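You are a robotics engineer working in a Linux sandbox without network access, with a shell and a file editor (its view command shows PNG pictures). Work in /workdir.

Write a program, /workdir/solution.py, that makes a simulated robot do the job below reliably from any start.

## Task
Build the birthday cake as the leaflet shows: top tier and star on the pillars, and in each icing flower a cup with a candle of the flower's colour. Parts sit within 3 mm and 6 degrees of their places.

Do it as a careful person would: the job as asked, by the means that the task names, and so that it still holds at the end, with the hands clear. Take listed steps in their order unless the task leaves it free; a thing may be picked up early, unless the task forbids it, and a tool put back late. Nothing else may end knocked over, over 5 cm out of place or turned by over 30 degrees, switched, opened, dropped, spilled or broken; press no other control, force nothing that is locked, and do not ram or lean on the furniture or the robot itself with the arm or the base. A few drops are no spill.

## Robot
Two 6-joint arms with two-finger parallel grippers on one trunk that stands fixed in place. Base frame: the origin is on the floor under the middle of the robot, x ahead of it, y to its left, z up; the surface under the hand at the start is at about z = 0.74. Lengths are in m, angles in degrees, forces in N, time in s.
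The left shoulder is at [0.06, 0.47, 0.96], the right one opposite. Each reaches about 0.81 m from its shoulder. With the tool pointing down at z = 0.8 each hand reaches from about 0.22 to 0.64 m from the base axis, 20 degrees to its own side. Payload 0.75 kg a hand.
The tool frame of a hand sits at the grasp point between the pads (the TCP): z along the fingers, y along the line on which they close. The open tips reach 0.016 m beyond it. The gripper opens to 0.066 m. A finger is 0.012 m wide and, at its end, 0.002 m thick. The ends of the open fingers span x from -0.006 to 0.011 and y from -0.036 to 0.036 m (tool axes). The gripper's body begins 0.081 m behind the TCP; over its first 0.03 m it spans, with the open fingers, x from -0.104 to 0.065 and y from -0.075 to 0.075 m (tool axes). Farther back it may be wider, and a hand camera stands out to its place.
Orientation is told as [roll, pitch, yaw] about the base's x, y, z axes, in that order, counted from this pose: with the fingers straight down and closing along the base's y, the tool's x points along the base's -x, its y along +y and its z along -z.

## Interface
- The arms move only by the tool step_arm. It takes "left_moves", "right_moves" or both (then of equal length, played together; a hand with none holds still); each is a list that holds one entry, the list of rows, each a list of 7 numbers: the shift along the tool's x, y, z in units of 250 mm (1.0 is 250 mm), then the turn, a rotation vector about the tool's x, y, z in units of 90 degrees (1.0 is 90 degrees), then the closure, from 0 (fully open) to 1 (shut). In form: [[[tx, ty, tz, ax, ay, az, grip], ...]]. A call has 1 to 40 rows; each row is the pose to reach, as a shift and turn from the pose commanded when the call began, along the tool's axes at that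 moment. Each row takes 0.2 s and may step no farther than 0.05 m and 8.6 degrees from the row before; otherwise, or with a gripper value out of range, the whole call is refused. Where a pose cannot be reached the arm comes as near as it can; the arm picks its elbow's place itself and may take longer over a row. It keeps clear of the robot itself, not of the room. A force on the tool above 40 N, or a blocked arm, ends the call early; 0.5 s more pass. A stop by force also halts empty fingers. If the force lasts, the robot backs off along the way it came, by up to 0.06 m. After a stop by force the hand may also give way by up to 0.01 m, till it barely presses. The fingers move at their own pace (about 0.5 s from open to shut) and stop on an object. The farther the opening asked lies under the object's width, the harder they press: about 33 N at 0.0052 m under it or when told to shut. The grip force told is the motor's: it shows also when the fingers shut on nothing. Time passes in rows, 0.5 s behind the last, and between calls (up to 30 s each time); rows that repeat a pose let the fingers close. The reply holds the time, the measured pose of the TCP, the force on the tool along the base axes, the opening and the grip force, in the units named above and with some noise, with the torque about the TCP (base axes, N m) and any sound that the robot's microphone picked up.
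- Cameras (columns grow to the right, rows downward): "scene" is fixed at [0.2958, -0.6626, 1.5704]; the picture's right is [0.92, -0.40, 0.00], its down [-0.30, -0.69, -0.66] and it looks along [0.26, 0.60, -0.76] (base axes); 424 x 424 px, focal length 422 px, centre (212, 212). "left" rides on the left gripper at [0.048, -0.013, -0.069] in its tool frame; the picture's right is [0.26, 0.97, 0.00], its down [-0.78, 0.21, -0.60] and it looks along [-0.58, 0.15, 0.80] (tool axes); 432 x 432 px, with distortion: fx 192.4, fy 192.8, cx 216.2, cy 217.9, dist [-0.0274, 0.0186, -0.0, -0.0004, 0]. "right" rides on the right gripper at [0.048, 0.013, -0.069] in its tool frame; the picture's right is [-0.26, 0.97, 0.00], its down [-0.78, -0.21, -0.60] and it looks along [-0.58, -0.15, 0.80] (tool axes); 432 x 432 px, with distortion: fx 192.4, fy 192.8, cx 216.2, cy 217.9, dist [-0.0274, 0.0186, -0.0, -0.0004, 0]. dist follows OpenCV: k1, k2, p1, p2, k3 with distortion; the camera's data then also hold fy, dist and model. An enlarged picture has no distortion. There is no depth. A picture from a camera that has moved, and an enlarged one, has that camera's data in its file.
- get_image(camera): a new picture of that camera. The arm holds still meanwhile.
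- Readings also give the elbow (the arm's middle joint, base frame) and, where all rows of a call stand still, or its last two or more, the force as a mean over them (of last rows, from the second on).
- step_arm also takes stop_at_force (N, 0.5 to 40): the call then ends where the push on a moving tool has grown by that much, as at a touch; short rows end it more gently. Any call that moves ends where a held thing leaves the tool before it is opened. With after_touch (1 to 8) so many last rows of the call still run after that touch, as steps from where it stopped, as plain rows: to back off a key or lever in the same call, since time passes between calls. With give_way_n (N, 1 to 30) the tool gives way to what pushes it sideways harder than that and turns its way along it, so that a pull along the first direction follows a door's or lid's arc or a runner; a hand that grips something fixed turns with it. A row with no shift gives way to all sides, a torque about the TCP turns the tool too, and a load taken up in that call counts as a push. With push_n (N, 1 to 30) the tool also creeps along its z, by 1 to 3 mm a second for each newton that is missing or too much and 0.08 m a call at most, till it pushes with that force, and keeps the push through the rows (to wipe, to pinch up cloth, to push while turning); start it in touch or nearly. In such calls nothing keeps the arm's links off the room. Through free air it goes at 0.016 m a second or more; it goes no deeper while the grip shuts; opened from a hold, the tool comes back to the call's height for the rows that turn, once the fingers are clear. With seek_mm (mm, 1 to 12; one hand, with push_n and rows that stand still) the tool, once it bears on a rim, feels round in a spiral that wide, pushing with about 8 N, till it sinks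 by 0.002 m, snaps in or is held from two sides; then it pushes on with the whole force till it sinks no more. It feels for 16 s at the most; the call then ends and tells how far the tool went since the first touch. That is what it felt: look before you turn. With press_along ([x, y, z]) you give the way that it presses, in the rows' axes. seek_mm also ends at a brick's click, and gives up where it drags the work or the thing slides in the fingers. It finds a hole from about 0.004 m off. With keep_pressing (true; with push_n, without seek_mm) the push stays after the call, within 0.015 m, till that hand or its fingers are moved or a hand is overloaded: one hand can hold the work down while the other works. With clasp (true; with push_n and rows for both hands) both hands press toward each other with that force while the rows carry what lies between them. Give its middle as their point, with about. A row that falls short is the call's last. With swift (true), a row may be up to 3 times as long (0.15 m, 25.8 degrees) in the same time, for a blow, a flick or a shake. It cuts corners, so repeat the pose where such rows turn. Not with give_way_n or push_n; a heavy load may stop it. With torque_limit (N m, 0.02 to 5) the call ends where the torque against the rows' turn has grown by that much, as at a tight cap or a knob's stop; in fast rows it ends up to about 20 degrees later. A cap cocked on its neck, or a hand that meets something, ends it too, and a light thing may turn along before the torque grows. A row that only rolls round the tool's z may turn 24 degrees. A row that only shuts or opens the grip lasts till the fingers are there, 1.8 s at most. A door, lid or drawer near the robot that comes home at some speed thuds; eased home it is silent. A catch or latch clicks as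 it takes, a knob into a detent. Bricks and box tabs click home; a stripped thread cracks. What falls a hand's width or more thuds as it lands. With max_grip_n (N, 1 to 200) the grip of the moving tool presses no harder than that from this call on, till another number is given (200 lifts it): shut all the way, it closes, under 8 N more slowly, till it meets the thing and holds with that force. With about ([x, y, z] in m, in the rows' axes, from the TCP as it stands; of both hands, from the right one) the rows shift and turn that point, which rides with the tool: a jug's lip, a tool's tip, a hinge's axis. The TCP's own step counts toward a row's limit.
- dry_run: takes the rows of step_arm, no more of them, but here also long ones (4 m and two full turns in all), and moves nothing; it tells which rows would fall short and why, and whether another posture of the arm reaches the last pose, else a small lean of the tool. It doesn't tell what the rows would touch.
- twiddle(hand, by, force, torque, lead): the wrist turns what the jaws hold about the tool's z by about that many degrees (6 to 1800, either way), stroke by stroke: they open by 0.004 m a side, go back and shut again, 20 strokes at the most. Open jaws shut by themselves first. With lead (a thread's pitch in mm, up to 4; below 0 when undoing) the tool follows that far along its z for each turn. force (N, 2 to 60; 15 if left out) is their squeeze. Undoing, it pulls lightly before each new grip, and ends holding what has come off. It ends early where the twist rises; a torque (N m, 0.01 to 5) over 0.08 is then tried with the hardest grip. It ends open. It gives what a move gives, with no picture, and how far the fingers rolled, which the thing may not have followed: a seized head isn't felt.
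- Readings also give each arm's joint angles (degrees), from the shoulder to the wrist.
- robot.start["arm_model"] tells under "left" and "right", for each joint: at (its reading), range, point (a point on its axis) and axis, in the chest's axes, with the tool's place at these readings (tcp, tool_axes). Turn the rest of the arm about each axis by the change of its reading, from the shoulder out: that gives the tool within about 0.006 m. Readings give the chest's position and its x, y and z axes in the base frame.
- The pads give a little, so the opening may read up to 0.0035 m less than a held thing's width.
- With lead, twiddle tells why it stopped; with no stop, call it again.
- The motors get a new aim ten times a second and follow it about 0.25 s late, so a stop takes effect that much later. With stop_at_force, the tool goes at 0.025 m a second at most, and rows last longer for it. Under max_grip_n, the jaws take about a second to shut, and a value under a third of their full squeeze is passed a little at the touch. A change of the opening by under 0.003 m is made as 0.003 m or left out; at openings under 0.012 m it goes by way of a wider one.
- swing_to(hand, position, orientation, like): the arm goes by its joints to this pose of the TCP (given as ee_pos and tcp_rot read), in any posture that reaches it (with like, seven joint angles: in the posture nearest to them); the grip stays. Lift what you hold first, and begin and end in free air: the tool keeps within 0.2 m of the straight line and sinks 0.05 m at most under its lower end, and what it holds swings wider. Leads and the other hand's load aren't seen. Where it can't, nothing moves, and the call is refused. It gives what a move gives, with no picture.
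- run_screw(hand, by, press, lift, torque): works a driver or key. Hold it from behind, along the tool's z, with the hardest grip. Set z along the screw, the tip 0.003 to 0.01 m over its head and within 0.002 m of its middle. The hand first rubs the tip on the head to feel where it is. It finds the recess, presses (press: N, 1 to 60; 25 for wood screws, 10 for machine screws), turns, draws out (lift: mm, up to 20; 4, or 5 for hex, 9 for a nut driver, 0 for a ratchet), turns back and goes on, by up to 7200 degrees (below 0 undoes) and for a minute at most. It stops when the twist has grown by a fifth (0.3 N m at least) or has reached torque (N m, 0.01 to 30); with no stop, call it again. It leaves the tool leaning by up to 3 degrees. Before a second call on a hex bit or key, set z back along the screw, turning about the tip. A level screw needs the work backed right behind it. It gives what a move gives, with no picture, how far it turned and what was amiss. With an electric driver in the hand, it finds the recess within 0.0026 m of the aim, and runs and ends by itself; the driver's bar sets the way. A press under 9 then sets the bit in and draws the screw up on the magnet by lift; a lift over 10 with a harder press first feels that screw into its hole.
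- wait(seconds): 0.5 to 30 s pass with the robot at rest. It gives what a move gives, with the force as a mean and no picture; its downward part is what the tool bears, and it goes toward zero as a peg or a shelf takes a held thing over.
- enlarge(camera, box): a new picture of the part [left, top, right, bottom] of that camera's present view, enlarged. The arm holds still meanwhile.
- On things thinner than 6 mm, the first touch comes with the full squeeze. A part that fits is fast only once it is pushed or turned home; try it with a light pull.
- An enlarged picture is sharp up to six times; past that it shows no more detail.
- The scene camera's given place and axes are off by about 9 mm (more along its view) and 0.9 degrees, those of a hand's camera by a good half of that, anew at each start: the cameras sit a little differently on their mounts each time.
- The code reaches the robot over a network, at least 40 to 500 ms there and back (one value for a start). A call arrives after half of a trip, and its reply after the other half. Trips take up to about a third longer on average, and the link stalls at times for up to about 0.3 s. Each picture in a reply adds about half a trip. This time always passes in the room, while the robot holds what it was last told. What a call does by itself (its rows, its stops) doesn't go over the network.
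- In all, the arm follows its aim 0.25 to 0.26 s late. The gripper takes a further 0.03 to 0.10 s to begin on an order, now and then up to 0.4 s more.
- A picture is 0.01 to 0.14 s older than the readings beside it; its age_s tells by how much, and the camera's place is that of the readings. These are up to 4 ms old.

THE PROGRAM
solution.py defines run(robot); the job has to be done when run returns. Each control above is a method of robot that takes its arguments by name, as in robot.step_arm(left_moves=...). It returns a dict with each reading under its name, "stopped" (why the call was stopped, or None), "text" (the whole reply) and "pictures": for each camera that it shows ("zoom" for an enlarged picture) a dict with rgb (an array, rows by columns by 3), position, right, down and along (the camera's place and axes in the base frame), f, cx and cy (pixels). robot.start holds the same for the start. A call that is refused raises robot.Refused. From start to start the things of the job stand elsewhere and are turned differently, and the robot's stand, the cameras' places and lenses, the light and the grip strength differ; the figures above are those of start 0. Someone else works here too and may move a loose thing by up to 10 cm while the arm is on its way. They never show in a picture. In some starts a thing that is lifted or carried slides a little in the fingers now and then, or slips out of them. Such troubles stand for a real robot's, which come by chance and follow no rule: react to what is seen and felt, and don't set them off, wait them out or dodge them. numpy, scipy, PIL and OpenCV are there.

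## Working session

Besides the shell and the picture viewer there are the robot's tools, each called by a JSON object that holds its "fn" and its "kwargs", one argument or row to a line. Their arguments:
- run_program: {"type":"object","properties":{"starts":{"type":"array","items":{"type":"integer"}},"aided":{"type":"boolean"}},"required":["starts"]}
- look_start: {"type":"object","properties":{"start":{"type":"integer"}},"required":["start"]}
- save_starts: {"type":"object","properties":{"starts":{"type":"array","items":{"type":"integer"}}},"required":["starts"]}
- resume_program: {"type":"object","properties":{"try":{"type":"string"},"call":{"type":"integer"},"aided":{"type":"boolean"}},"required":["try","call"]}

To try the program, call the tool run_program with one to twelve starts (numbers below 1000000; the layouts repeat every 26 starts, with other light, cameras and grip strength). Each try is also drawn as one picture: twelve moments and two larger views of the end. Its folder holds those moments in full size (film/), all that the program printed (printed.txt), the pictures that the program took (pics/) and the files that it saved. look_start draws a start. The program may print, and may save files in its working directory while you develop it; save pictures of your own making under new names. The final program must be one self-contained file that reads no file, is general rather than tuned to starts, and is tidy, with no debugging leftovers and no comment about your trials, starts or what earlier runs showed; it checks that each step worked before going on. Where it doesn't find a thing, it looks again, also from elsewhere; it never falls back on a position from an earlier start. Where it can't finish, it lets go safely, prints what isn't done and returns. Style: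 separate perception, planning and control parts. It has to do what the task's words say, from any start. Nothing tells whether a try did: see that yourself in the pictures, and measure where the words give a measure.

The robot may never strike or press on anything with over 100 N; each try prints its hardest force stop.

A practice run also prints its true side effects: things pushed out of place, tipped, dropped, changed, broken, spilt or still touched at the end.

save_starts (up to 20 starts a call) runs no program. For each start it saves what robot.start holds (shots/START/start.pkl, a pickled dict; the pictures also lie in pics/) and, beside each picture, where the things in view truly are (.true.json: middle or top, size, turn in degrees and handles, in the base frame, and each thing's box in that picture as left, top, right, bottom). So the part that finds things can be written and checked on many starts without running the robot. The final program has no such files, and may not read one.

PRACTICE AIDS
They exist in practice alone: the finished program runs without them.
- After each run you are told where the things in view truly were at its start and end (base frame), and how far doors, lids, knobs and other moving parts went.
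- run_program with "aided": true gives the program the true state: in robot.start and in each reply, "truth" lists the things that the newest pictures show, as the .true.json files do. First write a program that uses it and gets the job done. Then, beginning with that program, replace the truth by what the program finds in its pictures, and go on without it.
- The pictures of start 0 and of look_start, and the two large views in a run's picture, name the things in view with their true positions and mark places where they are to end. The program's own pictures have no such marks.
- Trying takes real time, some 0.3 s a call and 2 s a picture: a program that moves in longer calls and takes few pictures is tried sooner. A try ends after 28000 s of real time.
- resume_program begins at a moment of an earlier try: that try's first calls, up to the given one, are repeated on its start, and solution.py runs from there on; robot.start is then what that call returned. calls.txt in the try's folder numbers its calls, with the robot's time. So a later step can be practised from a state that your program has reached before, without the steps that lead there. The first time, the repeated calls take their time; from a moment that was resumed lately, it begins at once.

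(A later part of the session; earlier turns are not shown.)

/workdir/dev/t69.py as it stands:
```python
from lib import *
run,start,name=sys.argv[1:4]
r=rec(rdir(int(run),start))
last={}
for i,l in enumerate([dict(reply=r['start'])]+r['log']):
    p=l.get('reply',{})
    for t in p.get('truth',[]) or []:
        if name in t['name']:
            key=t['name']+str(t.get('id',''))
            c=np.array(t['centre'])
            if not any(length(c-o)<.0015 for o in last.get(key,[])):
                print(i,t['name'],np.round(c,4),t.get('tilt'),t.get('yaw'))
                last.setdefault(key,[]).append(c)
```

```bash
cd /workdir; cat src/c_fitting.py; cat dev/t72.py dev/t75.py dev/shim.py dev/x8.py dev/res.sh dev/build.sh
```

```text
# ======================================================================================
# Perception: pictures, and fitting models to their edges
# ======================================================================================

class View:
    """A picture, freed of distortion, with the true pose of its camera."""

    def __init__(self, picture, pose, station=None, occluders=()):
        self.pose, self.station, self.occluders = pose, station, list(occluders)
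        self.lens = np.array([[picture["f"], 0, picture["cx"] - 0.5],
                              [0, picture.get("fy", picture["f"]), picture["cy"] - 0.5], [0, 0, 1]])
        self.focal, self.rgb = picture["f"], np.ascontiguousarray(picture["rgb"])
        if picture.get("dist") is not None:
            self.rgb = cv2.undistort(self.rgb, self.lens, np.asarray(picture["dist"], float))
        self.size = np.array(self.rgb.shape[1::-1])
        self.smooth = cv2.GaussianBlur(self.rgb.astype(np.float32), (0, 0), 0.9)

    @property
    def eye(self):
        return self.pose[:3, 3]

    def project(self, points):
        local = (points - self.eye) @ self.pose[:3, :3]
        return local[..., :2] / np.maximum(local[..., 2:], 1e-3) * np.diag(self.lens)[:2] + self.lens[:2, 2]

    def slopes(self, points):
        """Change of the pixel of each point with its position (2 x 3 for each)."""
        local = (points - self.eye) @ self.pose[:3, :3]
        right, down, along = self.pose[:3, :3].T
        depth = np.maximum(local[:, 2:], 1e-3)
        rows = [right - along * local[:, :1] / depth, down - along * local[:, 1:2] / depth]
        return np.stack(rows, 1) * self.focal / depth[:, None]

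    def scale(self, point):
        """Pixels to the metre at a point."""
        return self.focal / max((point - self.eye) @ self.pose[:3, 2], 1e-2)

    def contains(self, pixels, margin=2):
        return ((pixels >= margin) & (pixels <= self.size - 1 - margin)).all(-1)

    def lookup(self, image, pixels):
        """Values of an image at pixels (rows x columns x 2); zero outside."""
        pixels = np.clip(pixels, -9, 9999).astype(np.float32)
        return cv2.remap(image, pixels[..., 0], pixels[..., 1], cv2.INTER_LINEAR)

    def covered_by(self, things):
        """Mask of the pixels within the outlines of things."""
        mask = np.zeros(self.rgb.shape[:2], np.uint8)
        for thing in things:
            points = apply(thing.pose, thing.shape.corners)
            points = points[(points - self.eye) @ self.pose[:3, 2] > 5 * MM]
            if len(points) > 2:
                cv2.fillConvexPoly(mask, cv2.convexHull(self.project(points).astype(np.int32)), 1)
        return cv2.dilate(mask, np.ones((7, 7), np.uint8)) > 0

    def edge_field(self):
        """Thin edges of the picture, each as its strength times (cos, sin) of twice its normal."""
        light = self.smooth.mean(2, keepdims=True) + 12
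        gx, gy = (contrast(cv2.Sobel(self.smooth, cv2.CV_32F, dx, 1 - dx, scale=1 / 8), light)
                  for dx in (1, 0))
        doubled = np.dstack([(gx * gx - gy * gy).sum(2), 2 * (gx * gy).sum(2)])
        steepness, normal = np.sqrt(length(doubled)), bearing(doubled) / 2
        step = np.dstack([np.cos(normal), np.sin(normal)])
        grid = np.dstack(np.meshgrid(*map(np.arange, self.size)))
        ahead, behind = (self.lookup(steepness, grid + s * step) for s in (1, -1))
        crest = (steepness >= ahead) & (steepness > behind)
        return (unit(doubled) * (crest * edge_strength(steepness))[..., None]).astype(np.float32)


def contrast(change, light):
    """A change of colour relative to the light there; hue counts more than brightness."""
    grey = change.mean(-1, keepdims=True)
    return (2.5 * change - 1.9 * grey) / light


def edge_strength(steepness):
    return steepness ** 2 / (steepness ** 2 + 0.03 ** 2)


RAY_STEPS = np.r_[np.geomspace(0.7, 18, 26), np.arange(20, 160, 2.2)] * MM


def visible_edges(thing, view, scenery):
    """Edge points of a thing that a view should show, with their pixels and normals there."""
    points, along = thing.shape.edges(apply(inverse(thing.pose), view.eye))
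    points, along = apply(thing.pose, points), along @ thing.pose[:3, :3].T
    pixels = view.project(points)
    keep = view.contains(pixels) & (points[:, 2] > TABLE_Z - 2 * MM)
    points, along, pixels = points[keep], along[keep], pixels[keep]
    steps = np.minimum(RAY_STEPS, 0.8 * length(view.eye - points)[:, None])
    rays = points[:, None] + unit(view.eye - points)[:, None] * steps[..., None]
    keep = clearance([thing], rays, 0.0).min(1) > -0.15 * MM
    others = [t for t in [*scenery, *view.occluders] if t is not thing]
    keep[keep] = clearance(others, rays[keep], 0.0).min(1) > -0.6 * MM
    points, along, pixels = points[keep], along[keep], pixels[keep]
    slopes = view.slopes(points)
    direction = (slopes @ along[..., None])[..., 0]
    weights = np.clip(length(direction) * length(view.eye - points) / view.focal, 0, 1)
    normals = unit(direction)[:, ::-1] * [1, -1]
    return points, pixels, normals, slopes, weights


def edges_across(view, pixels, normals, reach):
    """Offsets and strengths of the picture's edges along the normal through each pixel."""
    offsets = np.arange(-reach - 2, reach + 3)
    line = pixels[:, None] + normals[:, None] * offsets[:, None]
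    side = 1.2 * (normals[:, ::-1] * [1, -1])[:, None]
    colours = sum(view.lookup(view.smooth, line + s * side) for s in (-1, 0, 1)) / 3
    light = cv2.blur(colours.mean(2), (5, 1), borderType=cv2.BORDER_REPLICATE)[:, 1:-1] + 12
    change = length(contrast(colours[:, 2:] - colours[:, :-2], 2.0))
    before, here, after = change[:, :-2], change[:, 1:-1], change[:, 2:]
    crest = (here >= before) & (here > after) & view.contains(line[:, 2:-2], 4)
    fine = (after - before) / np.maximum(2 * (2 * here - before - after), 1e-6)
    return offsets[2:-2] + fine * crest, crest * edge_strength(here / light[:, 1:-1])


class Guess:
    """A thing whose pose is to be fitted, and how far it may plausibly lie from that pose."""

    def __init__(self, thing, position, angle, axes=np.eye(3), pivot=None):
        self.thing, self.expected = thing, thing.pose.copy()
        self.pivot = thing.shape.centre if pivot is None else apply(inverse(thing.pose), pivot)
        spread = np.r_[np.broadcast_to(position, 3) * MM, np.broadcast_to(angle, 3) * DEG]
        frame = np.kron(np.eye(2), axes)
        self.stiffness = frame @ np.diag(spread ** -2.0) @ frame.T
        self.score, self.seen, self.information = 0.0, 0, np.zeros((6, 6))

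    def departure(self):
        at = shift(self.pivot)
        return difference(self.thing.pose @ at, self.expected @ at)

    def doubt(self, point):
        """How far the fit leaves a point of the thing undetermined sideways."""
        lever = np.c_[np.eye(3), -np.cross(np.eye(3), self.thing.pose[:3, :3] @ (point - self.pivot))][:2]
        return np.sqrt(np.linalg.eigvalsh(lever @ np.linalg.inv(self.information + self.stiffness) @ lever.T).max())


def refine(guesses, views, scenery, tolerance=1.2 * MM, drift=0.05 * DEG):
    """Moves the guessed things until their edges lie on the edges of the pictures.

    The camera of each station may turn by about the drift (one for all, or one each); the poses
    that the cameras settle at are returned. A guess then holds the share of its visible edge
    points that were met (score), their number (seen) and what they tell.
    """
    stations = list({view.station: None for view in views})
    first, size = 6 * len(guesses), 6 * len(guesses) + 3 * len(stations)
    given, turned = [view.pose for view in views], np.zeros((len(stations), 3))
    for width in tolerance * np.array([1.0, 0.6, 0.35, 0.15, 0.0]):
        blocks = []
        for (g, guess), view in itertools.product(enumerate(guesses), views):
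            points, pixels, normals, slopes, weights = visible_edges(guess.thing, view, scenery)
            if len(points) < 5:
                continue
            scale = view.scale(points.mean(0))
            finest = max(0.7, 0.15 * MM * scale)
            spread = max(width * scale, finest)
            offsets, strengths = edges_across(view, pixels, normals, int(2.5 * spread) + 2)
            push = (normals[:, None] @ slopes)[:, 0]
            rows = np.zeros((len(points), size))
            pivot = apply(guess.thing.pose, guess.pivot)
            rows[:, 6 * g:6 * g + 6] = np.c_[push, np.cross(points - pivot, push)]
            s = first + 3 * stations.index(view.station)
            rows[:, s:s + 3] = -np.cross(points - view.eye, push)
            blocks.append((g, rows, offsets, strengths, weights, spread, finest))
        prior = np.diag(np.r_[np.zeros(first), np.repeat(np.broadcast_to(drift, len(stations)), 3) ** -2])
        for g, guess in enumerate(guesses):
            prior[6 * g:6 * g + 6, 6 * g:6 * g + 6] = guess.stiffness
        away = np.concatenate([guess.departure() for guess in guesses] + [turned.ravel()])
        step = np.zeros(size)
        for _ in range(5):
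            system, wanted, tally = np.zeros((size, size)), np.zeros(size), np.zeros((len(guesses), 2))
            for g, rows, offsets, strengths, weights, spread, finest in blocks:
                misses = offsets - (rows @ step)[:, None]
                pulls = strengths * np.exp(-0.5 * (misses / spread) ** 2)
                total = pulls.sum(1) + 1e-9
                trust = weights * total / (total + 0.15) / (2 * finest) ** 2
                system += rows.T @ (rows * trust[:, None])
                wanted += rows.T @ (trust * (pulls * offsets).sum(1) / total)
                met = (strengths * (np.abs(misses) < 1.6 * finest)).max(1)
                tally[g] += weights @ np.minimum(met / 0.35, 1), weights.sum()
            step = np.linalg.solve(system + prior, wanted - prior @ away)
        turned += step[first:].reshape(-1, 3)
        for g, guess in enumerate(guesses):
            own = slice(6 * g, 6 * g + 6)
            guess.thing.pose = nudged(guess.thing.pose, step[own], apply(guess.thing.pose, guess.pivot))
            guess.score, guess.seen = tally[g, 0] / (tally[g, 1] + 5), tally[g, 1]
            guess.information = system[own, own]
        for view, pose in zip(views, given):
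            view.pose = nudged(pose, np.r_[0, 0, 0, turned[stations.index(view.station)]])
    settled = [view.pose for view in views]
    for view, pose in zip(views, given):
        view.pose = pose
    return settled


def overlays(shape, poses, offsets, view, scenery, blur):
    """How many edge points overlay a picture's edges, for each pose shifted by each offset, and how many show."""
    width = max(1.0, blur * view.scale(apply(poses[0], shape.centre)))
    field = cv2.GaussianBlur(view.edge_field(), (0, 0), width) * width * 2.5
    votes, shown = np.zeros((len(poses), len(offsets))), np.zeros((len(poses), 1))
    for index, pose in enumerate(poses):
        _, pixels, normals, slopes, weights = visible_edges(Thing("", shape, pose), view, scenery)
        some = slice(None, None, 1 + len(pixels) // 130)
        if len(pixels):
            found = view.lookup(field, pixels[some, None] + np.swapaxes(slopes[some] @ offsets.T, 1, 2))
            angle = 2 * bearing(normals[some])[:, None]
            overlay = np.minimum(found[..., 0] * np.cos(angle) + found[..., 1] * np.sin(angle), 0.8)
            votes[index], shown[index] = weights[some] @ overlay * some.step, weights.sum()
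    return votes, shown


def best_matches(shape, poses, offsets, views, scenery, blur, count=3):
    """The poses, each shifted by one of the offsets, whose edges best overlay the pictures."""
    votes, shown = map(sum, zip(*(overlays(shape, poses, offsets, view, scenery, blur) for view in views)))
    shares = votes / (shown + 5)
    return [shift(offsets[shares[index].argmax()]) @ poses[index] for index in np.argsort(-shares.max(1))[:count]]
from lib import *
EDGE=Shape([Prism([(0,-700),(900,-700),(900,700),(0,700)],-30,0)],10.0,[np.array([[0,-.55,0],[0,.55,0]])],marks_only=True)
def one(d):
    r=rec(d); M=[loads(b) for n,t,b in r['marks'] if t=='view' and n<260]
    V=[unslim(v,d) for tag,v,th in M if tag=='overview'][:10]
    J=marks(r,'surveyed')
    if not V or not J: return
    W=J[0].world; things=W.named('board','cake')
    near=min(apply(t.pose,t.shape.corners)[:,0].min() for t in things)
    m=Mosaic(V,(near-.16,-.5),(near+.02,.5),4*MM,things); L=m.layer('wood',TABLE_Z); p=L.mean(0); st=p[3:]-p[:-3]; i=st.argmax()
    poses=planar(near,0,TABLE_Z,np.arange(-3,3.1,1)*DEG); offs=np.outer(np.arange(-.15,0.0,.002),X)
    votes,shown=map(sum,zip(*(overlays(EDGE,poses,offs,v,things,2*MM) for v in V))); sh=votes/(shown+5); a,b=np.unravel_index(sh.argmax(),sh.shape)
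    s=sh.max(0); s2=s[np.abs(np.arange(len(s))-b)>5].max()
    print(os.path.basename(d),int(d.split('start')[1])%26,len(things),f'near {near:.3f} wood {m.x[0,i]+.006:.3f} step {st[i]:.2f} in {p[-8]:.2f} out {p[:i].max(initial=0):.2f}| edge {near+offs[b,0]:.3f} yaw {a-3} {sh.max():.2f} second {s2:.2f}',flush=True)
if __name__=='__main__':
    with multiprocessing.Pool(2) as p: p.map(one,sorted(glob.glob('/workdir/runs/03[03]_*')+glob.glob('/workdir/runs/040_*')),1)
from lib import *
def wood(view):
    P=np.array([.55,-.05,TABLE_Z])+offset_grid(.2,.005)*[1,2.2,1]
    u=view.project(P); ok=view.contains(u,20)
    c=view.lookup(view.smooth,u[ok][None])[0] if ok.any() else np.zeros((0,3))
    c=c[(c.max(1)>55)&(c.max(1)<250)]
    if len(c)<200: return np.full(3,np.nan),len(c)
    l=np.log(c+6); y=l[:,2]-(l[:,0]+l[:,1])/2
    return np.median(l[y<np.percentile(y,30)],0),len(c)
R=[]
for s in sorted(int(os.path.basename(d)) for d in glob.glob('/workdir/shots/*')):
    st=pickle.load(open(f'/workdir/shots/{s}/start.pkl','rb'))
    for h in HANDS:
        p=st['pictures'][h]; l,n=wood(View(p,campose(p))); R.append((l[0]-l[1],l[2]-l[1],l[1]))
        if abs(R[-1][0]-.26)>.075 or abs(R[-1][1]+.52)>.07 or abs(l[1]-5)>.35: print(s,h,np.round(R[-1],2),n)
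print(np.nanmean(R,0),np.nanstd(R,0))
for d in sorted(glob.glob('/workdir/runs/040_*')):
    r=rec(d); out=d[-10:]
    for h in HANDS:
        p={**r['start']['pictures'][h],'rgb':png(d,0,h)}; l,n=wood(View(p,campose(p))); out+=f' {h} {l[0]-l[1]:.2f} {l[2]-l[1]:.2f} {l[1]:.2f} {n}|'
    p=next(l['reply']['pictures']['right'] for l in r['log'] if l['name']=='get_image'); p={**p,'rgb':png(d,p['rgb'])}; l,n=wood(View(p,campose(p))); out+=f' first {l[0]-l[1]:.2f} {l[2]-l[1]:.2f} {l[1]:.2f} {n}|'
    print(out)


# ---- dev shim
import pickle,time,traceback,io,sys
np.set_printoptions(precision=3,suppress=True,linewidth=200)
class Rec:
    def __init__(s,robot): s.r=robot; s.start=robot.start; s.Refused=robot.Refused; s.log=[]; s.n=0; s.truth=list(robot.start.get('truth',[])); s.t=0; s.real=0; s.marks=[]
    def __getattr__(s,name):
        def f(**k):
            t=time.time()
            try: r=getattr(s.r,name)(**k)
            except s.Refused as e: s.log.append(dict(name=name,args=k,refused=str(e))); raise
            s.real+=time.time()-t; s.t=r.get('t',s.t)
            if r.get('pictures'): s.n+=1
            if r.get('truth'): s.truth=r['truth']
            small={**r,'pictures':{c:{**p,'rgb':s.n} for c,p in r.get('pictures',{}).items()}}
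            if r.get('stopped') or 'sound' in r.get('text','') or 'hear' in r.get('text',''): print('   !',len(s.log)+1,name,r.get('stopped'),[l for l in r['text'].split('\n') if 'left_' not in l and 'right_' not in l and 'chest' not in l][1:])
            s.log.append(dict(name=name,args=k,reply=small,dt=time.time()-t)); return r
        return f
_NAMED={id(v):k for k,v in list(globals().items()) if isinstance(v,Shape)}; _NAMED.update({id(v):'KINDS:'+k for k,v in KINDS.items()})
class _P(pickle.Pickler):
    def persistent_id(s,o):
        if id(o) in _NAMED: return _NAMED[id(o)]
        if isinstance(o,np.ndarray) and o.shape==(432,432,3): return 'BLANK'
        if isinstance(o,type) and globals().get(o.__name__) is o: return o.__name__
        if type(o).__name__ in('Rec','Replay'): return 'REC'
class _U(pickle.Unpickler):
    def persistent_load(s,k): return np.zeros((432,432,3),np.uint8) if k=='BLANK' else KINDS[k[6:]] if k.startswith('KINDS:') else globals().get(k,STAND)
Place.given_up=False; Part.snags=0; Job.pusher=None
def dumps(o): b=io.BytesIO(); _P(b).dump(o); return b.getvalue()
def loads(b): return _U(io.BytesIO(b)).load()
REC=None
def mark(tag,o=None): REC.marks.append((len(REC.log),tag,dumps(o)))
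def dev(main):
    def run(robot):
        global REC
        REC=Rec(robot); t=time.time(); c=time.process_time(); out=sys.stdout; sys.stdout=buf=io.StringIO()
        try: main(REC)
        except Exception: print(traceback.format_exc()[-1500:])
        sys.stdout=out; open('full.txt','w').write(buf.getvalue()); print(''.join(l for l in buf.getvalue().splitlines(True) if l.startswith(('#','   !','Traceback')) or 'Error' in l)[-200:])
        print(f'calls {len(REC.log)} pics {REC.n} sim {REC.t:.0f} real {time.time()-t:.0f} in calls {REC.real:.0f}')
        pickle.dump(dict(start={**robot.start,'pictures':{c:{**p,'rgb':0} for c,p in robot.start.get('pictures',{}).items()}},log=REC.log,marks=REC.marks),open('rec.pkl','wb'))
    return run
def resumed(robot,d,tag,index=0):
    r=pickle.load(open(f'/workdir/runs/{d}/rec.pkl','rb')); job=loads([m for m in r['marks'] if m[1]==tag][index][2]); job.rig.robot=robot
    setjob(job); return job,r
def alltruth(r):
    out=[]
    for l in [r['start']]+[l.get('reply',{}) for l in r['log']]:
        for t in l.get('truth',[]) or []:
            if not any(o['name']==t['name'] and np.linalg.norm(np.subtract(o['centre'],t['centre']))<.004 for o in out): out.append(t)
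    return out
def truthframe(job,T):
    c=[t for t in T if 'iced' in t['name']][0]; P=job.world.cake.pose; yaw=yaw_of(P)+wrap(c['yaw']*DEG-yaw_of(P),np.pi)
    return P@inverse(planar(*c['centre'][:2],CAKE_TOP,yaw))
def slim(v):
    import copy
    w=copy.copy(v); w.rgb=w.smooth=None; return w
def LOG(tag,*a,extra=()):
    if REC is None: return
    out=[]
    for x in a:
        if isinstance(x,View): mark('view',(tag,slim(x),[Thing(t.name,t.shape,t.pose) for t in JOB.world.things()+list(extra)+[r.load for r in JOB.rig.arms if r.load]]))
        elif isinstance(x,Guess): out.append(f'[{x.score:.2f}/{x.seen:.0f}]')
        elif isinstance(x,np.ndarray) and x.shape==(6,) and not tag.startswith('down'): out.append(' '.join(f'{v:.1f}' for v in x[:3]/MM)+' / '+' '.join(f'{v:.1f}' for v in x[3:]/DEG)+';')
        elif isinstance(x,np.ndarray): out.append(' '.join(f'{v:.1f}' for v in x.ravel())+';')
        elif isinstance(x,float): out.append(f'{x:.4g}' if abs(x)<.1 else f'{x:.2f}')
        else: out.append(str(x))
    if tag.startswith('  '): print(tag.strip()[0]+':',*out,end=' ')
    elif out: print(len(REC.log),tag,*out)
def setjob(j):
    global JOB; JOB=j
_picture=Rig.picture
def _pic(self,*a,**k):
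    v=_picture(self,*a,**k); v.n=REC.n; return v
Rig.picture=_pic
def CHECKPOINT(tag):
    if REC is not None: mark(tag,JOB); print(f'@{len(REC.log)}',end=' ')
def main(robot):
    job=Job(robot); setjob(job); job.build(); job.finish()
    print('# setbacks',job.setbacks,'undone',[str(p) for p in job.world.places if not p.part])
run=dev(main)
#!/bin/bash
cd /workdir/dev; (echo "RUN,CALL,NSTEPS='$1',$2,$3"; cat xr.py) > x0.py; ./build.sh x0.py
#!/bin/bash
cd /workdir; cat src/[a-z]_*.py dev/shim.py dev/$1 > solution.py; python3 -c "import ast;ast.parse(open('/workdir/solution.py').read())"
```

```bash
cd /workdir/dev; cat lg.sh; ./lg.sh 040 96 1160 1330 | cut -c1-260
```

```text
#!/bin/bash
# lg.sh RUN START FIRST LAST [d]  : log lines between two calls; with d also the feed steps
python3 - "$@" <<'P'
import sys,re
run,start,a,b=sys.argv[1],sys.argv[2],int(sys.argv[3]),int(sys.argv[4])
for l in open(f'/workdir/runs/{int(run):03d}_start{start}/full.txt'):
    if l.startswith(('Setback','   !')): continue
    s=re.sub(r'(d: [^;]*; [0-9.e-]* |c: [^;]*; )','',l) if len(sys.argv)<6 else l
    m=re.search(r'(\d+) [a-zA-Z]',re.sub(r'^(@\d+ |[a-z]: [^;]*; ([0-9.e-]* (?=\d+ |[a-z]:))?|f: \[[^]]*\] )*','',l))
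    if m and a<=int(m[1])<=b: print(re.sub(r'-0\.0\b','0',s).replace('0.0 ','0 ').replace('0.0;','0;')[:420].rstrip())
P
u: -0.2 0.3 2.0; -1.21 u: -1.0 -0.1 4.9; -0.87 u: -0.9 -0.3 9.1; 0.12 u: -1.2 -0.4 14.3; -0.05686 u: 1.2 0 20.9; 0.13 1172 measure [0.65/131] 0.1 0 -0.1 / -0.1 -0.1 0; [0.26/79] -0.1 -0.4 0.4 / 0 0 -1.1; [0.09/126] -2.4 -2.4 -0.2 / 0.2 -0.2 0;
1172 SETBACK the cake is no longer where it was
1181 cake 0.34 [0.87/115] -12.9 -30.3 -0.4 / 0 0 -14.9;
@1181 1181 TRANSFER left candle 384.4 416.8 1126.2; yellow candle 327.2 -52.0 825.0; 0.09207 0
1187 measure [0.89/175] 0 0 -0.1 / 0.1 0 0; [0.80/84] -0.1 -0.3 0.1 / 0 0 0; [0.31/124] 0.3 0.2 0.1 / -0.1 0 0;
1187 slid -0.4 0.5 0.1 / 0.5 0.8 0; doubt 0.39
1191 measure [0.87/193] 0 0 -0.1 / 0 0 0; [0.81/90] 0.3 0.1 0.1 / 0 0 0; [0.33/124] -0.3 0.6 0.1 / 0.1 -0.2 0;
1191 slid -0.1 0.5 -0.2 / 0.3 0.3 0; doubt 0.34
1195 measure [0.77/338] 0.2 0 0.3 / 0.3 0.2 0; [0.89/224] -0.2 0.1 -0.1 / 0 0 0; [0.46/283] 2.2 -0.4 2.2 / -0.4 0.2 0;
1195 slid 0.3 -0.2 2.5 / -0.4 -0.1 0; doubt 0.0773
1195 aligned -2.7 0.7 -0.8 / -0.2 0 0;
1211 in 1.80 1.2 -0.1 1.8 / -2.3 -0.5 0.3;
1215 measure [0.90/148] 0.6 1.2 -1.3 / 0.1 -0.1 0; [0.90/133] -0.3 -0.5 0.2 / 0 0 0.2; [0.86/140] 0.4 1.6 -1.4 / 0.3 0.1 0;
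1215 sits 0.3 -0.3 -1.4; 0.13 0
@1215 1215 TRANSFER left candle 481.7 234.9 775.0; yellow candle 461.7 -58.1 825.3; 0.32 0
1221 confirm [0.84/39] 1.4 -0.1 0.1 / -0.3 0.1 0;
1227 gripped candle -0.9 1.9 -1.8 / -0.1 0 0.3; 0.0048
u: 0.3 -0.1 2.1; 0.33 u: 0.5 -0.7 5.9; 0.55 u: 0.4 -0.3 11.1; 1.08 u: 0 0 15.0; 1.61 u: -0.3 -0.4 20.4; 1.01 1243 measure [0.87/159] 0 0 0 / 0 0.1 0; [0.80/81] 0.3 0.3 -0.2 / 0 0 0; [0.93/146] 0.5 0.1 -0.1 / 0.3 0.2 0;
1243 slid -0.2 1.0 0.3 / 0.3 0.3 0; doubt 0.29
1247 measure [0.90/179] 0 0 0 / 0 0 0; [0.78/85] 0 0.1 -0.2 / 0 0 0.1; [0.86/146] 0 0 0 / 0.2 0 0;
1247 slid 0 0 -0.5 / 0 0.1 0; doubt 0.26
1247 aligned 1.5 -0.3 -1.8 / -0.1 -0.2 0.1;
1263 in 8.46 0.6 -1.6 8.5 / -2.4 -2.5 -0.3;
1264 SETBACK the yellow candle did not go in
@1264 1264 TRANSFER left candle 462.5 -58.2 889.9; yellow candle 461.9 -58.1 825.0; 1.08 0
1267 measure [0.90/160] 0 0 0 / 0 0 0; [0.79/76] 0 0.1 0 / 0 0 0; [0.95/144] -0.1 0.1 -0.1 / 0.1 0 0;
1267 slid 0.3 0 0.4 / 0.1 -0.1 0; doubt 0.30
1271 measure [0.92/177] 0 0 0 / 0 0 0; [0.78/84] -0.2 -0.1 0.1 / 0 0 0; [0.92/144] -0.2 0 0 / 0.1 0.1 0;
1271 slid -0.2 0.1 0 / -0.1 0 0.1; doubt 0.25
1271 aligned -1.6 0.8 -2.8 / -0.1 0.3 0;
1277 in -1.20 0 -0.5 -1.2 / -0.5 0.5 0.1;
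1281 measure [0.90/181] 0 -0.3 -0.2 / 0.2 0 0; [0.84/95] 0.1 0.1 0 / 0 0 0; [0.87/158] 0.3 0.2 0 / 0.1 0.1 0;
1281 sits -0.3 -0.3 -0.3; 0.18 0
1292 fit plate [0.28/759]
1292 fit tier [0.35/718]
1292 fit star [0.34/458]
1292 fit pink candle [0.74/287]
1292 sits -0.8 0.6 -0.4; 0.24 0
1292 fit pink candle [0.87/475]
1292 sits 1.5 0 -0.7; 1.38 0
1292 fit blue candle [0.67/332]
1292 sits -0.2 1.2 0; 6.49 0
1292 fit blue candle [0.74/357]
1292 sits 0.1 -0.3 -0.2; 6.66 0
1292 fit yellow candle [0.74/234]
1292 sits 0.4 -1.5 -2.7; 1.70 0
1292 fit yellow candle [0.69/380]
1292 sits -0.3 0 0.7; 1.69 0
1308 fit plate [0.24/690]
1310 measure [0.24/370] -1.0 0.9 0.8 / -0.3 -1.2 -1.0; [0.80/41] -0.4 -0.3 0 / 0 0 0.1;
1316 measure [0.22/367] 0.6 -0.3 -1.2 / 0.7 0.4 -2.2; [0.83/131] 0.2 0.3 0.2 / 0 0 -0.1;
1324 measure [0.19/354] -1.5 -1.9 -0.1 / 0.1 0.5 3.1; [0.91/64] 0.1 0 -0.2 / 0 0 0.1;
1324 SETBACK a plate is not seen in its place
```

```bash
cd /workdir/dev; ./lg.sh 040 96 1085 1172 | cut -c1-260; python3 t69.py 040 96 plate; python3 t69.py 040 96 iced; grep -n '   !' ../runs/040_start96/full.txt | cut -c1-250
```

```text
1088 measure [0.91/269] -0.4 -0.2 -0.4 / 0 -0.1 0; [0.88/59] -0.3 -0.4 0 / 0 0 -0.1; [0.83/184] -0.4 -0.6 0.1 / -0.1 0.1 0;
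1088 sits 0 0.4 -0.5; 0.17 0
@1088 1088 TRANSFER left candle 482.0 300 774.6; HAND 406.6 -33.4 980.7; 0.57 2
1093 confirm [0.65/21] 1.5 -0.8 0.6 / -1.2 0.5 0;
1099 gripped candle 0 -0.2 0 / 0.1 0.2 -0.3; 0.0048
u: 0.5 -0.4 2.8; 1.34 u: 0 -0.2 8.9; 0 u: 0.9 -0.6 14.5; 0 u: 0.7 0.1 18.9; 0.08465 u: 0.3 0 23.0; 0.23 1115 offered [0.90/159] -0.2 -0.3 -0.7 / -0.3 -0.2 0.2; 0 0.3 0.2;
1115 meet -1.3 2.4 -0.2 / -0.2 -0.2 0.3; 0.62
1123 gripped candle 0.6 1.1 -0.3 / 0.2 -0.1 -0.1; 0.0047
@1126 1126 TRANSFER right candle 414.4 -18.3 1008.3; blue candle 453.5 -71.7 825.0; 0.09516 1
1133 measure [0.82/191] 0 -0.1 0 / 0 0 0; [0.87/80] 0.3 0.3 0.1 / 0 0 0.1; [0.89/144] -0.1 0.3 0 / 0.3 0.2 0;
1133 slid 0 -1.5 3.0 / -1.4 0.1 0; doubt 0.13
1137 measure [0.85/229] 0 0 0 / 0 0 0; [0.89/89] -0.1 0 0 / 0 0 0; [0.90/164] -0.1 0.1 0.1 / 0.2 0.1 0;
1137 slid -0.3 0.1 -0.5 / 0 0.1 0; doubt 0.12
1137 aligned 0.9 1.2 -0.7 / 0.3 -0.2 0.1;
1143 in -0.53 -0.9 -0.5 -0.5 / -0.1 0.3 -0.5;
1147 measure [0.83/191] -0.3 -0.2 -0.6 / 0.1 -0.3 0; [0.87/73] 0.1 0 -0.1 / 0 0 0; [0.91/171] -0.5 -0.4 0 / 0.1 0.1 0;
1147 sits 0.3 0.3 -0.5; 0.33 0
@1147 1147 TRANSFER left candle 547.2 364.7 774.8; yellow candle 344.6 -36.6 825.0; 0.17 0
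1152 confirm [0.82/25] 1.3 -1.0 -0.5 / 0 0.2 0;
1159 gripped candle 0.5 0.2 1.1 / -0.3 0.4 0.1; 0.0046
u: -0.2 0.3 2.0; -1.21 u: -1.0 -0.1 4.9; -0.87 u: -0.9 -0.3 9.1; 0.12 u: -1.2 -0.4 14.3; -0.05686 u: 1.2 0 20.9; 0.13 1172 measure [0.65/131] 0.1 0 -0.1 / -0.1 -0.1 0; [0.26/79] -0.1 -0.4 0.4 / 0 0 -1.1; [0.09/126] -2.4 -2.4 -0.2 / 0.2 -0.2 0;
1172 SETBACK the cake is no longer where it was
0 separator plate [ 0.475 -0.279  0.774] 0 -94.0
842 separator plate [ 0.473 -0.278  0.776] 0 -94.0
843 separator plate [ 0.474 -0.277  0.78 ] 0 -94.0
844 separator plate [ 0.474 -0.278  0.784] 0 -94.0
845 separator plate [ 0.474 -0.279  0.788] 0 -94.0
846 separator plate [ 0.473 -0.279  0.793] 0 -94.0
847 separator plate [ 0.474 -0.279  0.801] 0 -94.0
849 separator plate [ 0.482 -0.297  0.952] 1 -93.0
850 separator plate [ 0.409 -0.025  0.91 ] 0 -17.0
851 separator plate [ 0.408 -0.024  0.909] 0 -17.0
854 separator plate [ 0.409 -0.024  0.906] 0 -18.0
855 separator plate [ 0.409 -0.021  0.902] 0 -17.0
858 separator plate [ 0.409 -0.022  0.898] 0 -17.0
860 separator plate [ 0.408 -0.024  0.897] 1 -17.0
863 separator plate [ 0.408 -0.023  0.894] 0 -17.0
864 separator plate [ 0.407 -0.023  0.89 ] 0 -17.0
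865 separator plate [ 0.407 -0.024  0.887] 0 -17.0
868 separator plate [ 0.409 -0.024  0.886] 0 -16.0
956 separator plate [ 0.409 -0.022  0.886] 0 -17.0
1170 separator plate [ 0.396 -0.053  0.886] 0 -33.0
1177 separator plate [ 0.398 -0.051  0.887] 1 -34.0
1179 separator plate [ 0.403 -0.053  0.893] 0 -50.0
1263 separator plate [ 0.403 -0.058  0.893] 9 -46.0
1278 separator plate [ 0.4   -0.059  0.892] 8 -43.0
1305 separator plate [ 0.561 -0.14   0.79 ] 76 -144.0
1306 separator plate [ 0.584 -0.15   0.78 ] 113 -100.0
0 iced birthday cake [ 0.452 -0.032  0.781] 0 -108.0
426 iced birthday cake [ 0.44  -0.025  0.781] 0 -108.0
427 iced birthday cake [ 0.43  -0.019  0.781] 0 -108.0
428 iced birthday cake [ 0.423 -0.014  0.781] 0 -108.0
429 iced birthday cake [ 0.419 -0.013  0.781] 0 -108.0
738 iced birthday cake [ 0.408 -0.023  0.781] 0 -108.0
1170 iced birthday cake [ 0.395 -0.054  0.781] 0 -123.0
2022 iced birthday cake [ 0.397 -0.048  0.781] 0 -123.0
2023 iced birthday cake [ 0.399 -0.042  0.781] 0 -123.0
2024 iced birthday cake [ 0.401 -0.035  0.781] 0 -123.0
2025 iced birthday cake [ 0.404 -0.029  0.781] 0 -122.0
2026 iced birthday cake [ 0.406 -0.024  0.781] 0 -121.0
2027 iced birthday cake [ 0.408 -0.018  0.781] 0 -121.0
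2155 iced birthday cake [ 0.408 -0.019  0.777] 0 -121.0
2157 iced birthday cake [ 0.408 -0.019  0.775] 0 -121.0
2160 iced birthday cake [ 0.409 -0.019  0.773] 0 -121.0
2176 iced birthday cake [ 0.408 -0.02   0.781] 0 -121.0
2178 iced birthday cake [ 0.401 -0.038  0.781] 0 -119.0
2179 iced birthday cake [ 0.398 -0.046  0.781] 0 -119.0
2589 iced birthday cake [ 0.397 -0.042  0.781] 0 -119.0
2590 iced birthday cake [ 0.397 -0.036  0.781] 0 -119.0
2591 iced birthday cake [ 0.398 -0.029  0.781] 0 -119.0
2592 iced birthday cake [ 0.398 -0.026  0.781] 0 -119.0
2593 iced birthday cake [ 0.399 -0.02   0.781] 0 -119.0
2614 iced birthday cake [ 0.406 -0.021  0.781] 0 -119.0
2615 iced birthday cake [ 0.414 -0.022  0.781] 0 -118.0
2701 iced birthday cake [ 0.408 -0.031  0.781] 0 -117.0
2702 iced birthday cake [ 0.403 -0.04   0.781] 0 -117.0
2704 iced birthday cake [ 0.394 -0.057  0.781] 0 -117.0
306:   ! 1305 step_arm None ["right joints allow a turn about the tool's z of: [230.0, -110.0]", 'heard: thud']
```

```bash
cd /workdir/dev; cat t56.py | head -30; python3 t56.py 040 96 1163 1181 left plate; python3 t56.py 040 96 1166 1181 right iced
```

```text
from lib import *
# t56.py run start first last hand name
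run,start,a,b,h,name=sys.argv[1:7]
r=rec(rdir(int(run),start))
for i in range(int(a),int(b)+1):
    l=r['log'][i-1]; p=l.get('reply',{})
    if 'left_ee_pos' in p:
        C=[(np.round(t['centre'],4).tolist(),t['tilt'],t['yaw']) for t in p.get('truth',[]) or [] if name in t['name']]
        C=sorted(C,key=lambda c:length(np.subtract(c[0],p[h+'_ee_pos'])))[:1]
        M=l['args'].get(h+'_moves',[[[0]*7]])[0]
        print(i,l['name'][:4],len(M),p[h+'_ee_pos'],p[h+'_tcp_rot'],np.delete(p[h+'_joint angles'],2).tolist(),p[h+'_opening'],p[h+'_force'],*C,(p['stopped'] or '')[:60])
    else: print(i,l['name'],l['args'].get('camera'))
1163 step 1 [0.5561, 0.3748, 0.8069] [-2.2, 53.6, 59.8] [-4.8, 63.5, 49.0, 43.7, 99.8, 50.8] 0.0046 [32.2, 3.9, -8.5] ([0.409, -0.022, 0.886], 0, -17.0) 
1164 step 2 [0.5583, 0.3753, 0.8136] [-2.7, 53.3, 59.6] [-4.8, 63.1, 48.5, 43.8, 100.1, 51.3] 0.0046 [25.8, 3.4, -6.8] ([0.409, -0.022, 0.886], 0, -17.0) 
1165 step 2 [0.5565, 0.3758, 0.8226] [-2.2, 53.7, 59.8] [-4.9, 61.9, 49.2, 44.0, 100.9, 51.7] 0.0046 [27.2, 2.2, -8.6] ([0.409, -0.022, 0.886], 0, -17.0) 
1166 swin 1 [0.557, 0.3759, 0.8222] [-2.8, 53.5, 59.4] [-4.9, 61.8, 49.3, 44.0, 100.6, 51.5] 0.0046 [19.2, 2.3, -3.5] ([0.409, -0.022, 0.886], 0, -17.0) 
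1167 step 15 [0.4246, 0.2195, 0.936] [-2.3, 18.5, -49.9] [35.5, 32.4, 68.4, -2.3, 97.7, -14.0] 0.0046 [17.8, -13.7, -0.6] ([0.409, -0.022, 0.886], 0, -17.0) 
1168 step 16 [0.2909, -0.0146, 0.996] [-1.6, 47.0, -167.5] [80.3, 37.8, 57.7, -46.9, 89.9, -84.1] 0.0046 [-3.8, 21.4, -3.0] ([0.409, -0.022, 0.886], 0, -17.0) 
1169 step 3 [0.3403, -0.0287, 0.897] [-0.1, 47.4, -166.1] [75.6, 48.3, 57.7, -48.7, 78.9, -78.4] 0.0046 [-1.5, 2.8, 3.0] ([0.409, -0.022, 0.886], 0, -17.0) 
1170 step 1 [0.3411, -0.029, 0.8959] [0.0, 47.5, -166.1] [75.5, 48.4, 57.7, -48.7, 78.8, -78.4] 0.0046 [-1.8, 4.3, 3.9] ([0.396, -0.053, 0.886], 0, -33.0) 
1171 enlarge left
1172 enlarge right
1173 step 1 [0.3281, -0.0367, 0.8993] [-0.5, 47.6, -166.4] [77.0, 49.6, 55.0, -48.4, 81.1, -78.8] 0.0046 [-3.7, 25.5, 0.4] ([0.396, -0.053, 0.886], 0, -33.0) 
1174 step 11 [0.3489, 0.3079, 1.1414] [22.0, 11.7, -82.6] [43.6, -9.5, 88.6, -24.3, 94.9, -44.7] 0.0048 [9.9, -8.0, 6.8] ([0.396, -0.053, 0.886], 0, -33.0) 
1175 step 10 [0.3779, 0.4141, 1.1387] [-0.1, -14.5, -10.1] [9.8, -14.9, 92.1, 0.1, 88.4, -0.3] 0.0048 [11.8, -2.6, 8.9] ([0.396, -0.053, 0.886], 0, -33.0) 
1176 step 1 [0.3775, 0.4144, 1.1385] [-0.2, -14.5, -9.9] [9.7, -15.0, 92.2, 0.2, 88.3, -0.2] 0.0048 [9.0, -2.8, 5.6] ([0.396, -0.053, 0.886], 0, -33.0) 
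1177 step 1 [0.3774, 0.4145, 1.1385] [-0.2, -14.5, -9.9] [9.7, -15.1, 92.2, 0.2, 88.3, -0.2] 0.0048 [8.0, -2.6, 5.3] ([0.398, -0.051, 0.887], 1, -34.0) 
1178 enlarge right
1179 step 1 [0.3769, 0.4148, 1.1386] [-0.2, -14.6, -9.9] [9.7, -15.2, 92.3, 0.3, 88.3, -0.2] 0.0048 [7.0, -2.0, 3.5] ([0.403, -0.053, 0.893], 0, -50.0) 
1180 step 1 [0.3768, 0.4148, 1.1386] [-0.2, -14.6, -9.9] [9.7, -15.2, 92.3, 0.3, 88.3, -0.2] 0.0048 [6.3, -1.5, 2.2] ([0.403, -0.053, 0.893], 0, -50.0) 
1181 enlarge right
1166 swin 1 [0.4461, -0.0807, 0.8808] [-6.1, 74.4, -77.3] [24.8, 47.0, 81.6, 81.2, 76.0, 54.9] 0.0137 [5.9, 3.2, -4.5] ([0.408, -0.023, 0.781], 0, -108.0) 
1167 step 1 [0.4462, -0.0806, 0.8814] [-5.9, 74.4, -77.1] [24.8, 46.9, 81.6, 81.2, 76.0, 54.9] 0.0137 [3.9, 2.7, -4.4] ([0.408, -0.023, 0.781], 0, -108.0) 
1168 step 1 [0.4462, -0.0806, 0.8821] [-5.7, 74.4, -76.9] [24.8, 46.8, 81.6, 81.2, 76.0, 55.0] 0.0137 [3.9, 3.1, -4.7] ([0.408, -0.023, 0.781], 0, -108.0) 
1169 step 1 [0.4462, -0.0805, 0.8823] [-5.6, 74.4, -76.8] [24.8, 46.8, 81.6, 81.2, 76.0, 55.0] 0.0137 [4.1, 1.4, -4.0] ([0.408, -0.023, 0.781], 0, -108.0) 
1170 step 3 [0.3979, -0.1555, 0.8871] [-5.2, 63.4, -64.5] [20.6, 36.7, 92.3, 62.9, 81.3, 53.1] 0.0137 [13.9, 6.6, -7.7] ([0.395, -0.054, 0.781], 0, -123.0) 
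1171 enlarge left
1172 enlarge right
1173 step 1 [0.3968, -0.157, 0.8875] [-5.4, 63.3, -64.5] [20.5, 36.5, 92.5, 62.6, 81.5, 53.1] 0.0137 [11.3, 5.5, -6.5] ([0.395, -0.054, 0.781], 0, -123.0) 
1174 step 1 [0.3966, -0.1572, 0.8879] [-5.4, 63.3, -64.4] [20.5, 36.5, 92.5, 62.6, 81.6, 53.1] 0.0137 [9.5, 3.9, -5.6] ([0.395, -0.054, 0.781], 0, -123.0) 
1175 step 1 [0.3967, -0.1574, 0.8884] [-5.3, 63.3, -64.4] [20.4, 36.4, 92.6, 62.6, 81.6, 53.1] 0.0137 [8.1, 4.2, -5.3] ([0.395, -0.054, 0.781], 0, -123.0) 
1176 step 17 [0.3437, -0.0834, 0.9558] [-0.4, -35.2, 40.1] [58.2, 7.6, 108.2, -20.4, 32.1, 32.4] 0.0137 [9.3, 13.6, -0.1] ([0.395, -0.054, 0.781], 0, -123.0) 
1177 step 2 [0.3666, -0.0616, 0.9407] [-0.5, -36.1, 40.6] [57.0, 13.8, 103.0, -20.4, 30.1, 31.2] 0.0138 [-10.4, -12.1, 3.6] ([0.395, -0.054, 0.781], 0, -123.0) 
1178 enlarge right
1179 step 21 [0.4635, -0.1721, 1.0256] [-39.3, 30.3, -117.8] [19.5, 31.9, 62.7, 47.2, 95.0, 126.4] 0.0137 [-21.5, -7.4, -5.3] ([0.395, -0.054, 0.781], 0, -123.0) 
1180 step 2 [0.4807, -0.1672, 0.9505] [-39.4, 30.9, -118.1] [19.3, 38.6, 65.7, 47.4, 88.2, 118.9] 0.0137 [4.0, 1.3, 4.9] ([0.395, -0.054, 0.781], 0, -123.0) 
1181 enlarge right
```

```bash
cd /workdir; cat src/f_planning.py
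```

```text
# ======================================================================================
# Planning: room for the arm, ways through the air, viewpoints and grasps
# ======================================================================================

def hand_things(tool, opening):
    return [Thing("palm", PALM, tool)] + [Thing("finger", FINGER, pose) for pose in finger_poses(tool, opening)]


def arm_things(arm, q=None, opening=None):
    """An arm as things that are in the way of others: as it is, or empty at a posture and opening."""
    load = [arm.load] if arm.load and q is None else []
    q, opening = (arm.q, arm.opening) if q is None else (q, opening)
    elbow, wrist, _ = arm.kinematics.links(q + arm.kinematics.errors[:6])
    things = hand_things(arm.kinematics.tool(q), opening)
    for start, end in ((arm.kinematics.shoulder, elbow), (elbow, wrist)):
        along = turn(Z, bearing(end - start)) @ turn(Y, np.arccos(unit(end - start)[2]))
        things.append(Thing("link", LINK, shift(start) @ along))
    return things + load


def letting_go(arm, tool):
    """An arm as things, where it opens at a tool pose to let go of what it holds."""
    return arm_things(arm, arm.postures(tool), arm.grip.opening)


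def hand_room(tools, obstacles, opening, limit, stride=1, load=()):
    """Free space round a hand beyond its safety margins, at each of many poses; load: points that it holds."""
    fingers = np.vstack([*(apply(pose, FINGER.corners) for pose in finger_poses(np.eye(4), opening)), *load])
    points = apply(tools, np.vstack([fingers, PALM.corners])[::stride])
    margins = np.r_[np.interp(fingers[:, 2], [-0.04, 0], [3 * MM, 1 * MM]), [7 * MM] * len(PALM.corners)]
    spare = (clearance(obstacles, points, limit + 7 * MM) - margins[::stride]).min(-1)
    slender = [thing for thing in obstacles if thing.name in ("pillar", "star", "candle")]
    if slender:    # these may reach in between the hand's points
        centres = apply(inverse(tools), np.vstack([apply(thing.pose, thing.shape.core[0]) for thing in slender]))
        radii = np.concatenate([thing.shape.core[1] for thing in slender])
        hand = hand_things(np.eye(4), opening)
        for members, margin in ((hand[:1], 7 * MM), (hand[1:], 3 * MM)):
            spare = np.minimum(spare, (clearance(members, centres, limit + 0.015) - radii).min(-1) - margin)
    return np.minimum(spare, limit)


def room(arm, q, obstacles, opening=None, limit=0.02, stride=1):
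    """Free space round the arm beyond its safety margins, at each of many joint readings.

    The hand is taken as it is, or empty at a given opening. A stride over 1 makes it a quick look.
    """
    q = np.atleast_2d(q)
    load = apply(arm.hold, arm.load.shape.edges(X)[0][::3]) if arm.load and opening is None else ()
    spare = hand_room(arm.kinematics.tool(q), obstacles, opening or arm.opening, limit, stride, load)
    told = arm.kinematics.nominal(q)    # the robot keeps clear of itself by its own reckoning
    if ROBOT_BODY in obstacles and told[:, 0, 3].min() < 0.36:
        spare = np.minimum(spare, hand_room(told, [ROBOT_BODY], opening or arm.opening, limit, 2 * stride + 1))
    elbow, wrist, _ = arm.kinematics.links(q + arm.kinematics.errors[:6])
    forearm = elbow[:, None] + (wrist - elbow)[:, None] * np.linspace(0, 1, 7)[:, None]
    return np.minimum(spare, clearance(obstacles, forearm, limit + 0.055).min(1) - 0.055)


def travel_time(q, other):
    """A measure of the way between two postures."""
    return length((q - other) * [0.5, 0.5, 0.35, 0.2, 0.25, 0.15])


class NoWay(Trouble):
    """An arm cannot get where it should."""


def way_out(arm, q, obstacles):
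    """Postures, a short step apart, in which the hand gets ever farther from what is near it."""
    directions = unit(np.stack(combinations((0, -1, 1), (0, -1, 1), (0, 1)), -1)[1:])
    way = [q]
    for step in (0.008, 0.012, 0.016, 0.02, 0.03, 0.03, 0.03):
        onward = arm.kinematics.joints(shift(step * directions) @ arm.kinematics.tool(way[-1]))
        choices = np.vstack([way[-1], onward[np.isfinite(onward[:, 0])]])
        best = room(arm, choices, obstacles, limit=0.05).argmax()
        if best == 0:
            break
        way.append(choices[best])
    return way


def detours(arm, ends, obstacles):
    """Postures by which a way between two others may lead round obstacles."""
    kinematics, ways = arm.kinematics, [way_out(arm, q, obstacles) for q in ends]
    postures = [arm.home] + ways[0][1:] + ways[1][1:]
    for q, (up, back) in itertools.product((ways[0][-1], ways[1][-1], np.mean(ends, axis=0)),
                                           ((0.04, 0), (0.08, 0.02), (0.14, 0.06), (0.1, 0.14))):
        retreat = up * Z - back * apply(turn(Z, q[0]), X)
        postures.append(kinematics.joints(shift(retreat) @ kinematics.tool(q)))
    postures += [np.r_[arm.home[:3], q[3:]] for q in ends] + [np.r_[q[0], arm.home[1:]] for q in ends]
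    return [q for q in postures if np.isfinite(q).all()]


def route(arm, goal, obstacles, margin=0.015):
    """Postures through which the arm gets to a goal, moving evenly by its joints.

    Near an end that has less room than the margin, the way needs only to gain room steadily.
    """
    kinematics, ends = arm.kinematics, np.array([arm.q, goal])
    if room(arm, goal, obstacles) < -6 * MM:
        raise NoWay(f"no room for the {arm.hand} arm")
    pinching = [thing for thing in obstacles if room(arm, arm.q, [thing]) < -3 * MM]
    groups = [[thing for thing in obstacles if thing not in pinching]] + [[thing] for thing in pinching]
    spare_at_ends = [room(arm, ends, group) for group in groups]

    def is_free(a, b):
        q = np.linspace(a, b, int(travel_time(a, b) / 0.012) + 2)
        from_ends = length(kinematics.tool(q)[:, None, :3, 3] - kinematics.tool(ends)[:, :3, 3])
        needed = [np.minimum((spare - 2 * MM + 0.15 * from_ends).min(1), margin) for spare in spare_at_ends]
        return (kinematics.allows(q) | (from_ends[:, 0] < 0.15)).all() and all(
            (room(arm, q[first::4], group) >= least[first::4]).all()
            for first in range(min(4, len(q))) for group, least in zip(groups, needed))

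    if is_free(*ends):
        return [goal]
    nodes = [*ends, *detours(arm, ends, obstacles)]
    reached, offers = set(), [(0.0, 0, [])]
    while offers:
        offers.sort(key=lambda offer: -offer[0] - 1.5 * travel_time(nodes[offer[1]], goal))
        cost, node, way = offers.pop()
        if node in reached or (way and not is_free(nodes[way[-1]], nodes[node])):
            continue
        if node == 1:
            return [nodes[n] for n in way[1:]] + [goal]
        reached.add(node)
        offers += [(cost + 0.03 + travel_time(nodes[node], q), n, way + [node])
                   for n, q in enumerate(nodes) if n not in reached]
    raise NoWay(f"no free way for the {arm.hand} arm")


def viewpoints(arm, target, distances, off_axis=8 * DEG):
    """Postures from which the camera has a point in view beyond the fingertips, and its places."""
    kinematics = arm.kinematics
    heading, tilt, spin, distance = combinations(
        np.arange(0, 360, 20) * DEG, np.array([5, 20, 35, 50, 65]) * DEG,
        np.arange(0, 360, 45) * DEG, distances)
    attitude = tool_attitude(heading, tilt, spin)
    eye = kinematics.eye()[:3, 3]
    sight = Z * np.cos(off_axis) - unit(eye * [1, 1, 0]) * np.sin(off_axis)
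    eyes = target - apply(attitude, sight) * distance[:, None]
    q = kinematics.joints(shift(eyes - apply(attitude, eye)) @ attitude)
    good = np.isfinite(q[:, 0]) & (q[:, 2] > 30 * DEG) & (q[:, 4] > 22 * DEG)
    return q[good], eyes[good]


def first_with_room(arm, q, cost, obstacles, margin=0.015):
    """The indices of the postures that have room, the cheapest first."""
    order = np.argsort(cost)[:np.isfinite(cost).sum()]
    for batch in np.array_split(order, len(order) // 16 + 1):
        if len(batch):
            yield from batch[room(arm, q[batch], obstacles) >= margin]


def good_viewpoints(arm, points, distances, steepness, obstacles, scenery, other_eyes=()):
    """Near postures from which points show at a slope, and not as they do from other eyes; the best first."""
    target = points.mean(0)
    q, eyes = viewpoints(arm, target, distances)
    sights = unit(eyes - target)
    rays = points[:, None] + unit(eyes[:, None] - points)[:, :, None] * np.geomspace(0.004, 0.13, 16)[:, None]
    hidden = (clearance(scenery, rays, 0.002).min(2) < 0.001).mean(1)
    cost = travel_time(q, arm.q) + 4 * hidden + 2 * np.maximum(0, np.abs(sights[:, 2] - steepness) - 0.1)
    cost += 3 * (length(eyes - target) - min(distances))
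    for eye in other_eyes:
        cost += 4 * np.maximum(0, np.abs(sights @ unit(eye - target)) - 0.5)
    return (q[index] for index in first_with_room(arm, q, cost, obstacles))


def covering_viewpoints(arm, middle, spread, distances, obstacles, count):
    """Viewpoints that between them show a square of the table steeply and from several sides."""
    points = middle + offset_grid(spread, spread / 5)
    q = np.vstack([viewpoints(arm, target, distances, 22 * DEG)[0]
                   for target in middle + offset_grid(spread / 2, spread / 2)])
    cameras = arm.kinematics.tool(q) @ arm.kinematics.eye()
    eyes, (across, down, depth) = cameras[:, :3, 3], np.moveaxis(apply(inverse(cameras), points), -1, 0)
    sights = eyes[:, None] - points
    worth = unit(sights)[..., 2] ** 3 * np.minimum(max(distances) / length(sights), 1)
    worth *= (np.abs(across) < depth) & (down > -depth) & (down < -0.15 * depth)
    need, fresh, chosen = np.ones(len(points)), np.ones(len(q)), []
    for _ in range(count):
        best = next(first_with_room(arm, q, -fresh * (worth @ need), obstacles), None)
        if best is not None:
            chosen.append(q[best])
            need *= 1 - 0.6 * worth[best]
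            fresh *= 1 - np.exp(-(length(eyes - eyes[best]) / (0.35 * min(distances))) ** 2)
    return short_tour(arm.q, chosen)


def short_tour(start, postures):
    tour, postures = [start], list(postures)
    while postures:
        tour.append(postures.pop(int(np.argmin(travel_time(np.array(postures), tour[-1])))))
    return tour[1:]


def varied_viewpoints(arm, target, obstacles, count):
    """Viewpoints in postures that differ as much as possible."""
    q, eyes = viewpoints(arm, target, (0.19, 0.26), 16 * DEG)
    steep = unit(eyes - target)[:, 2] > 0.6
    chosen = [arm.q]
    for _ in range(count):
        apart = length((q[:, None] - np.array(chosen)) * [2, 2, 1.5, 1, 1.5, 0.5]).min(1)
        best = next(first_with_room(arm, q, np.where(steep, -apart, np.inf), obstacles), None)
        if best is not None:
            chosen.append(q[best])
    return short_tour(arm.q, chosen[1:])
```

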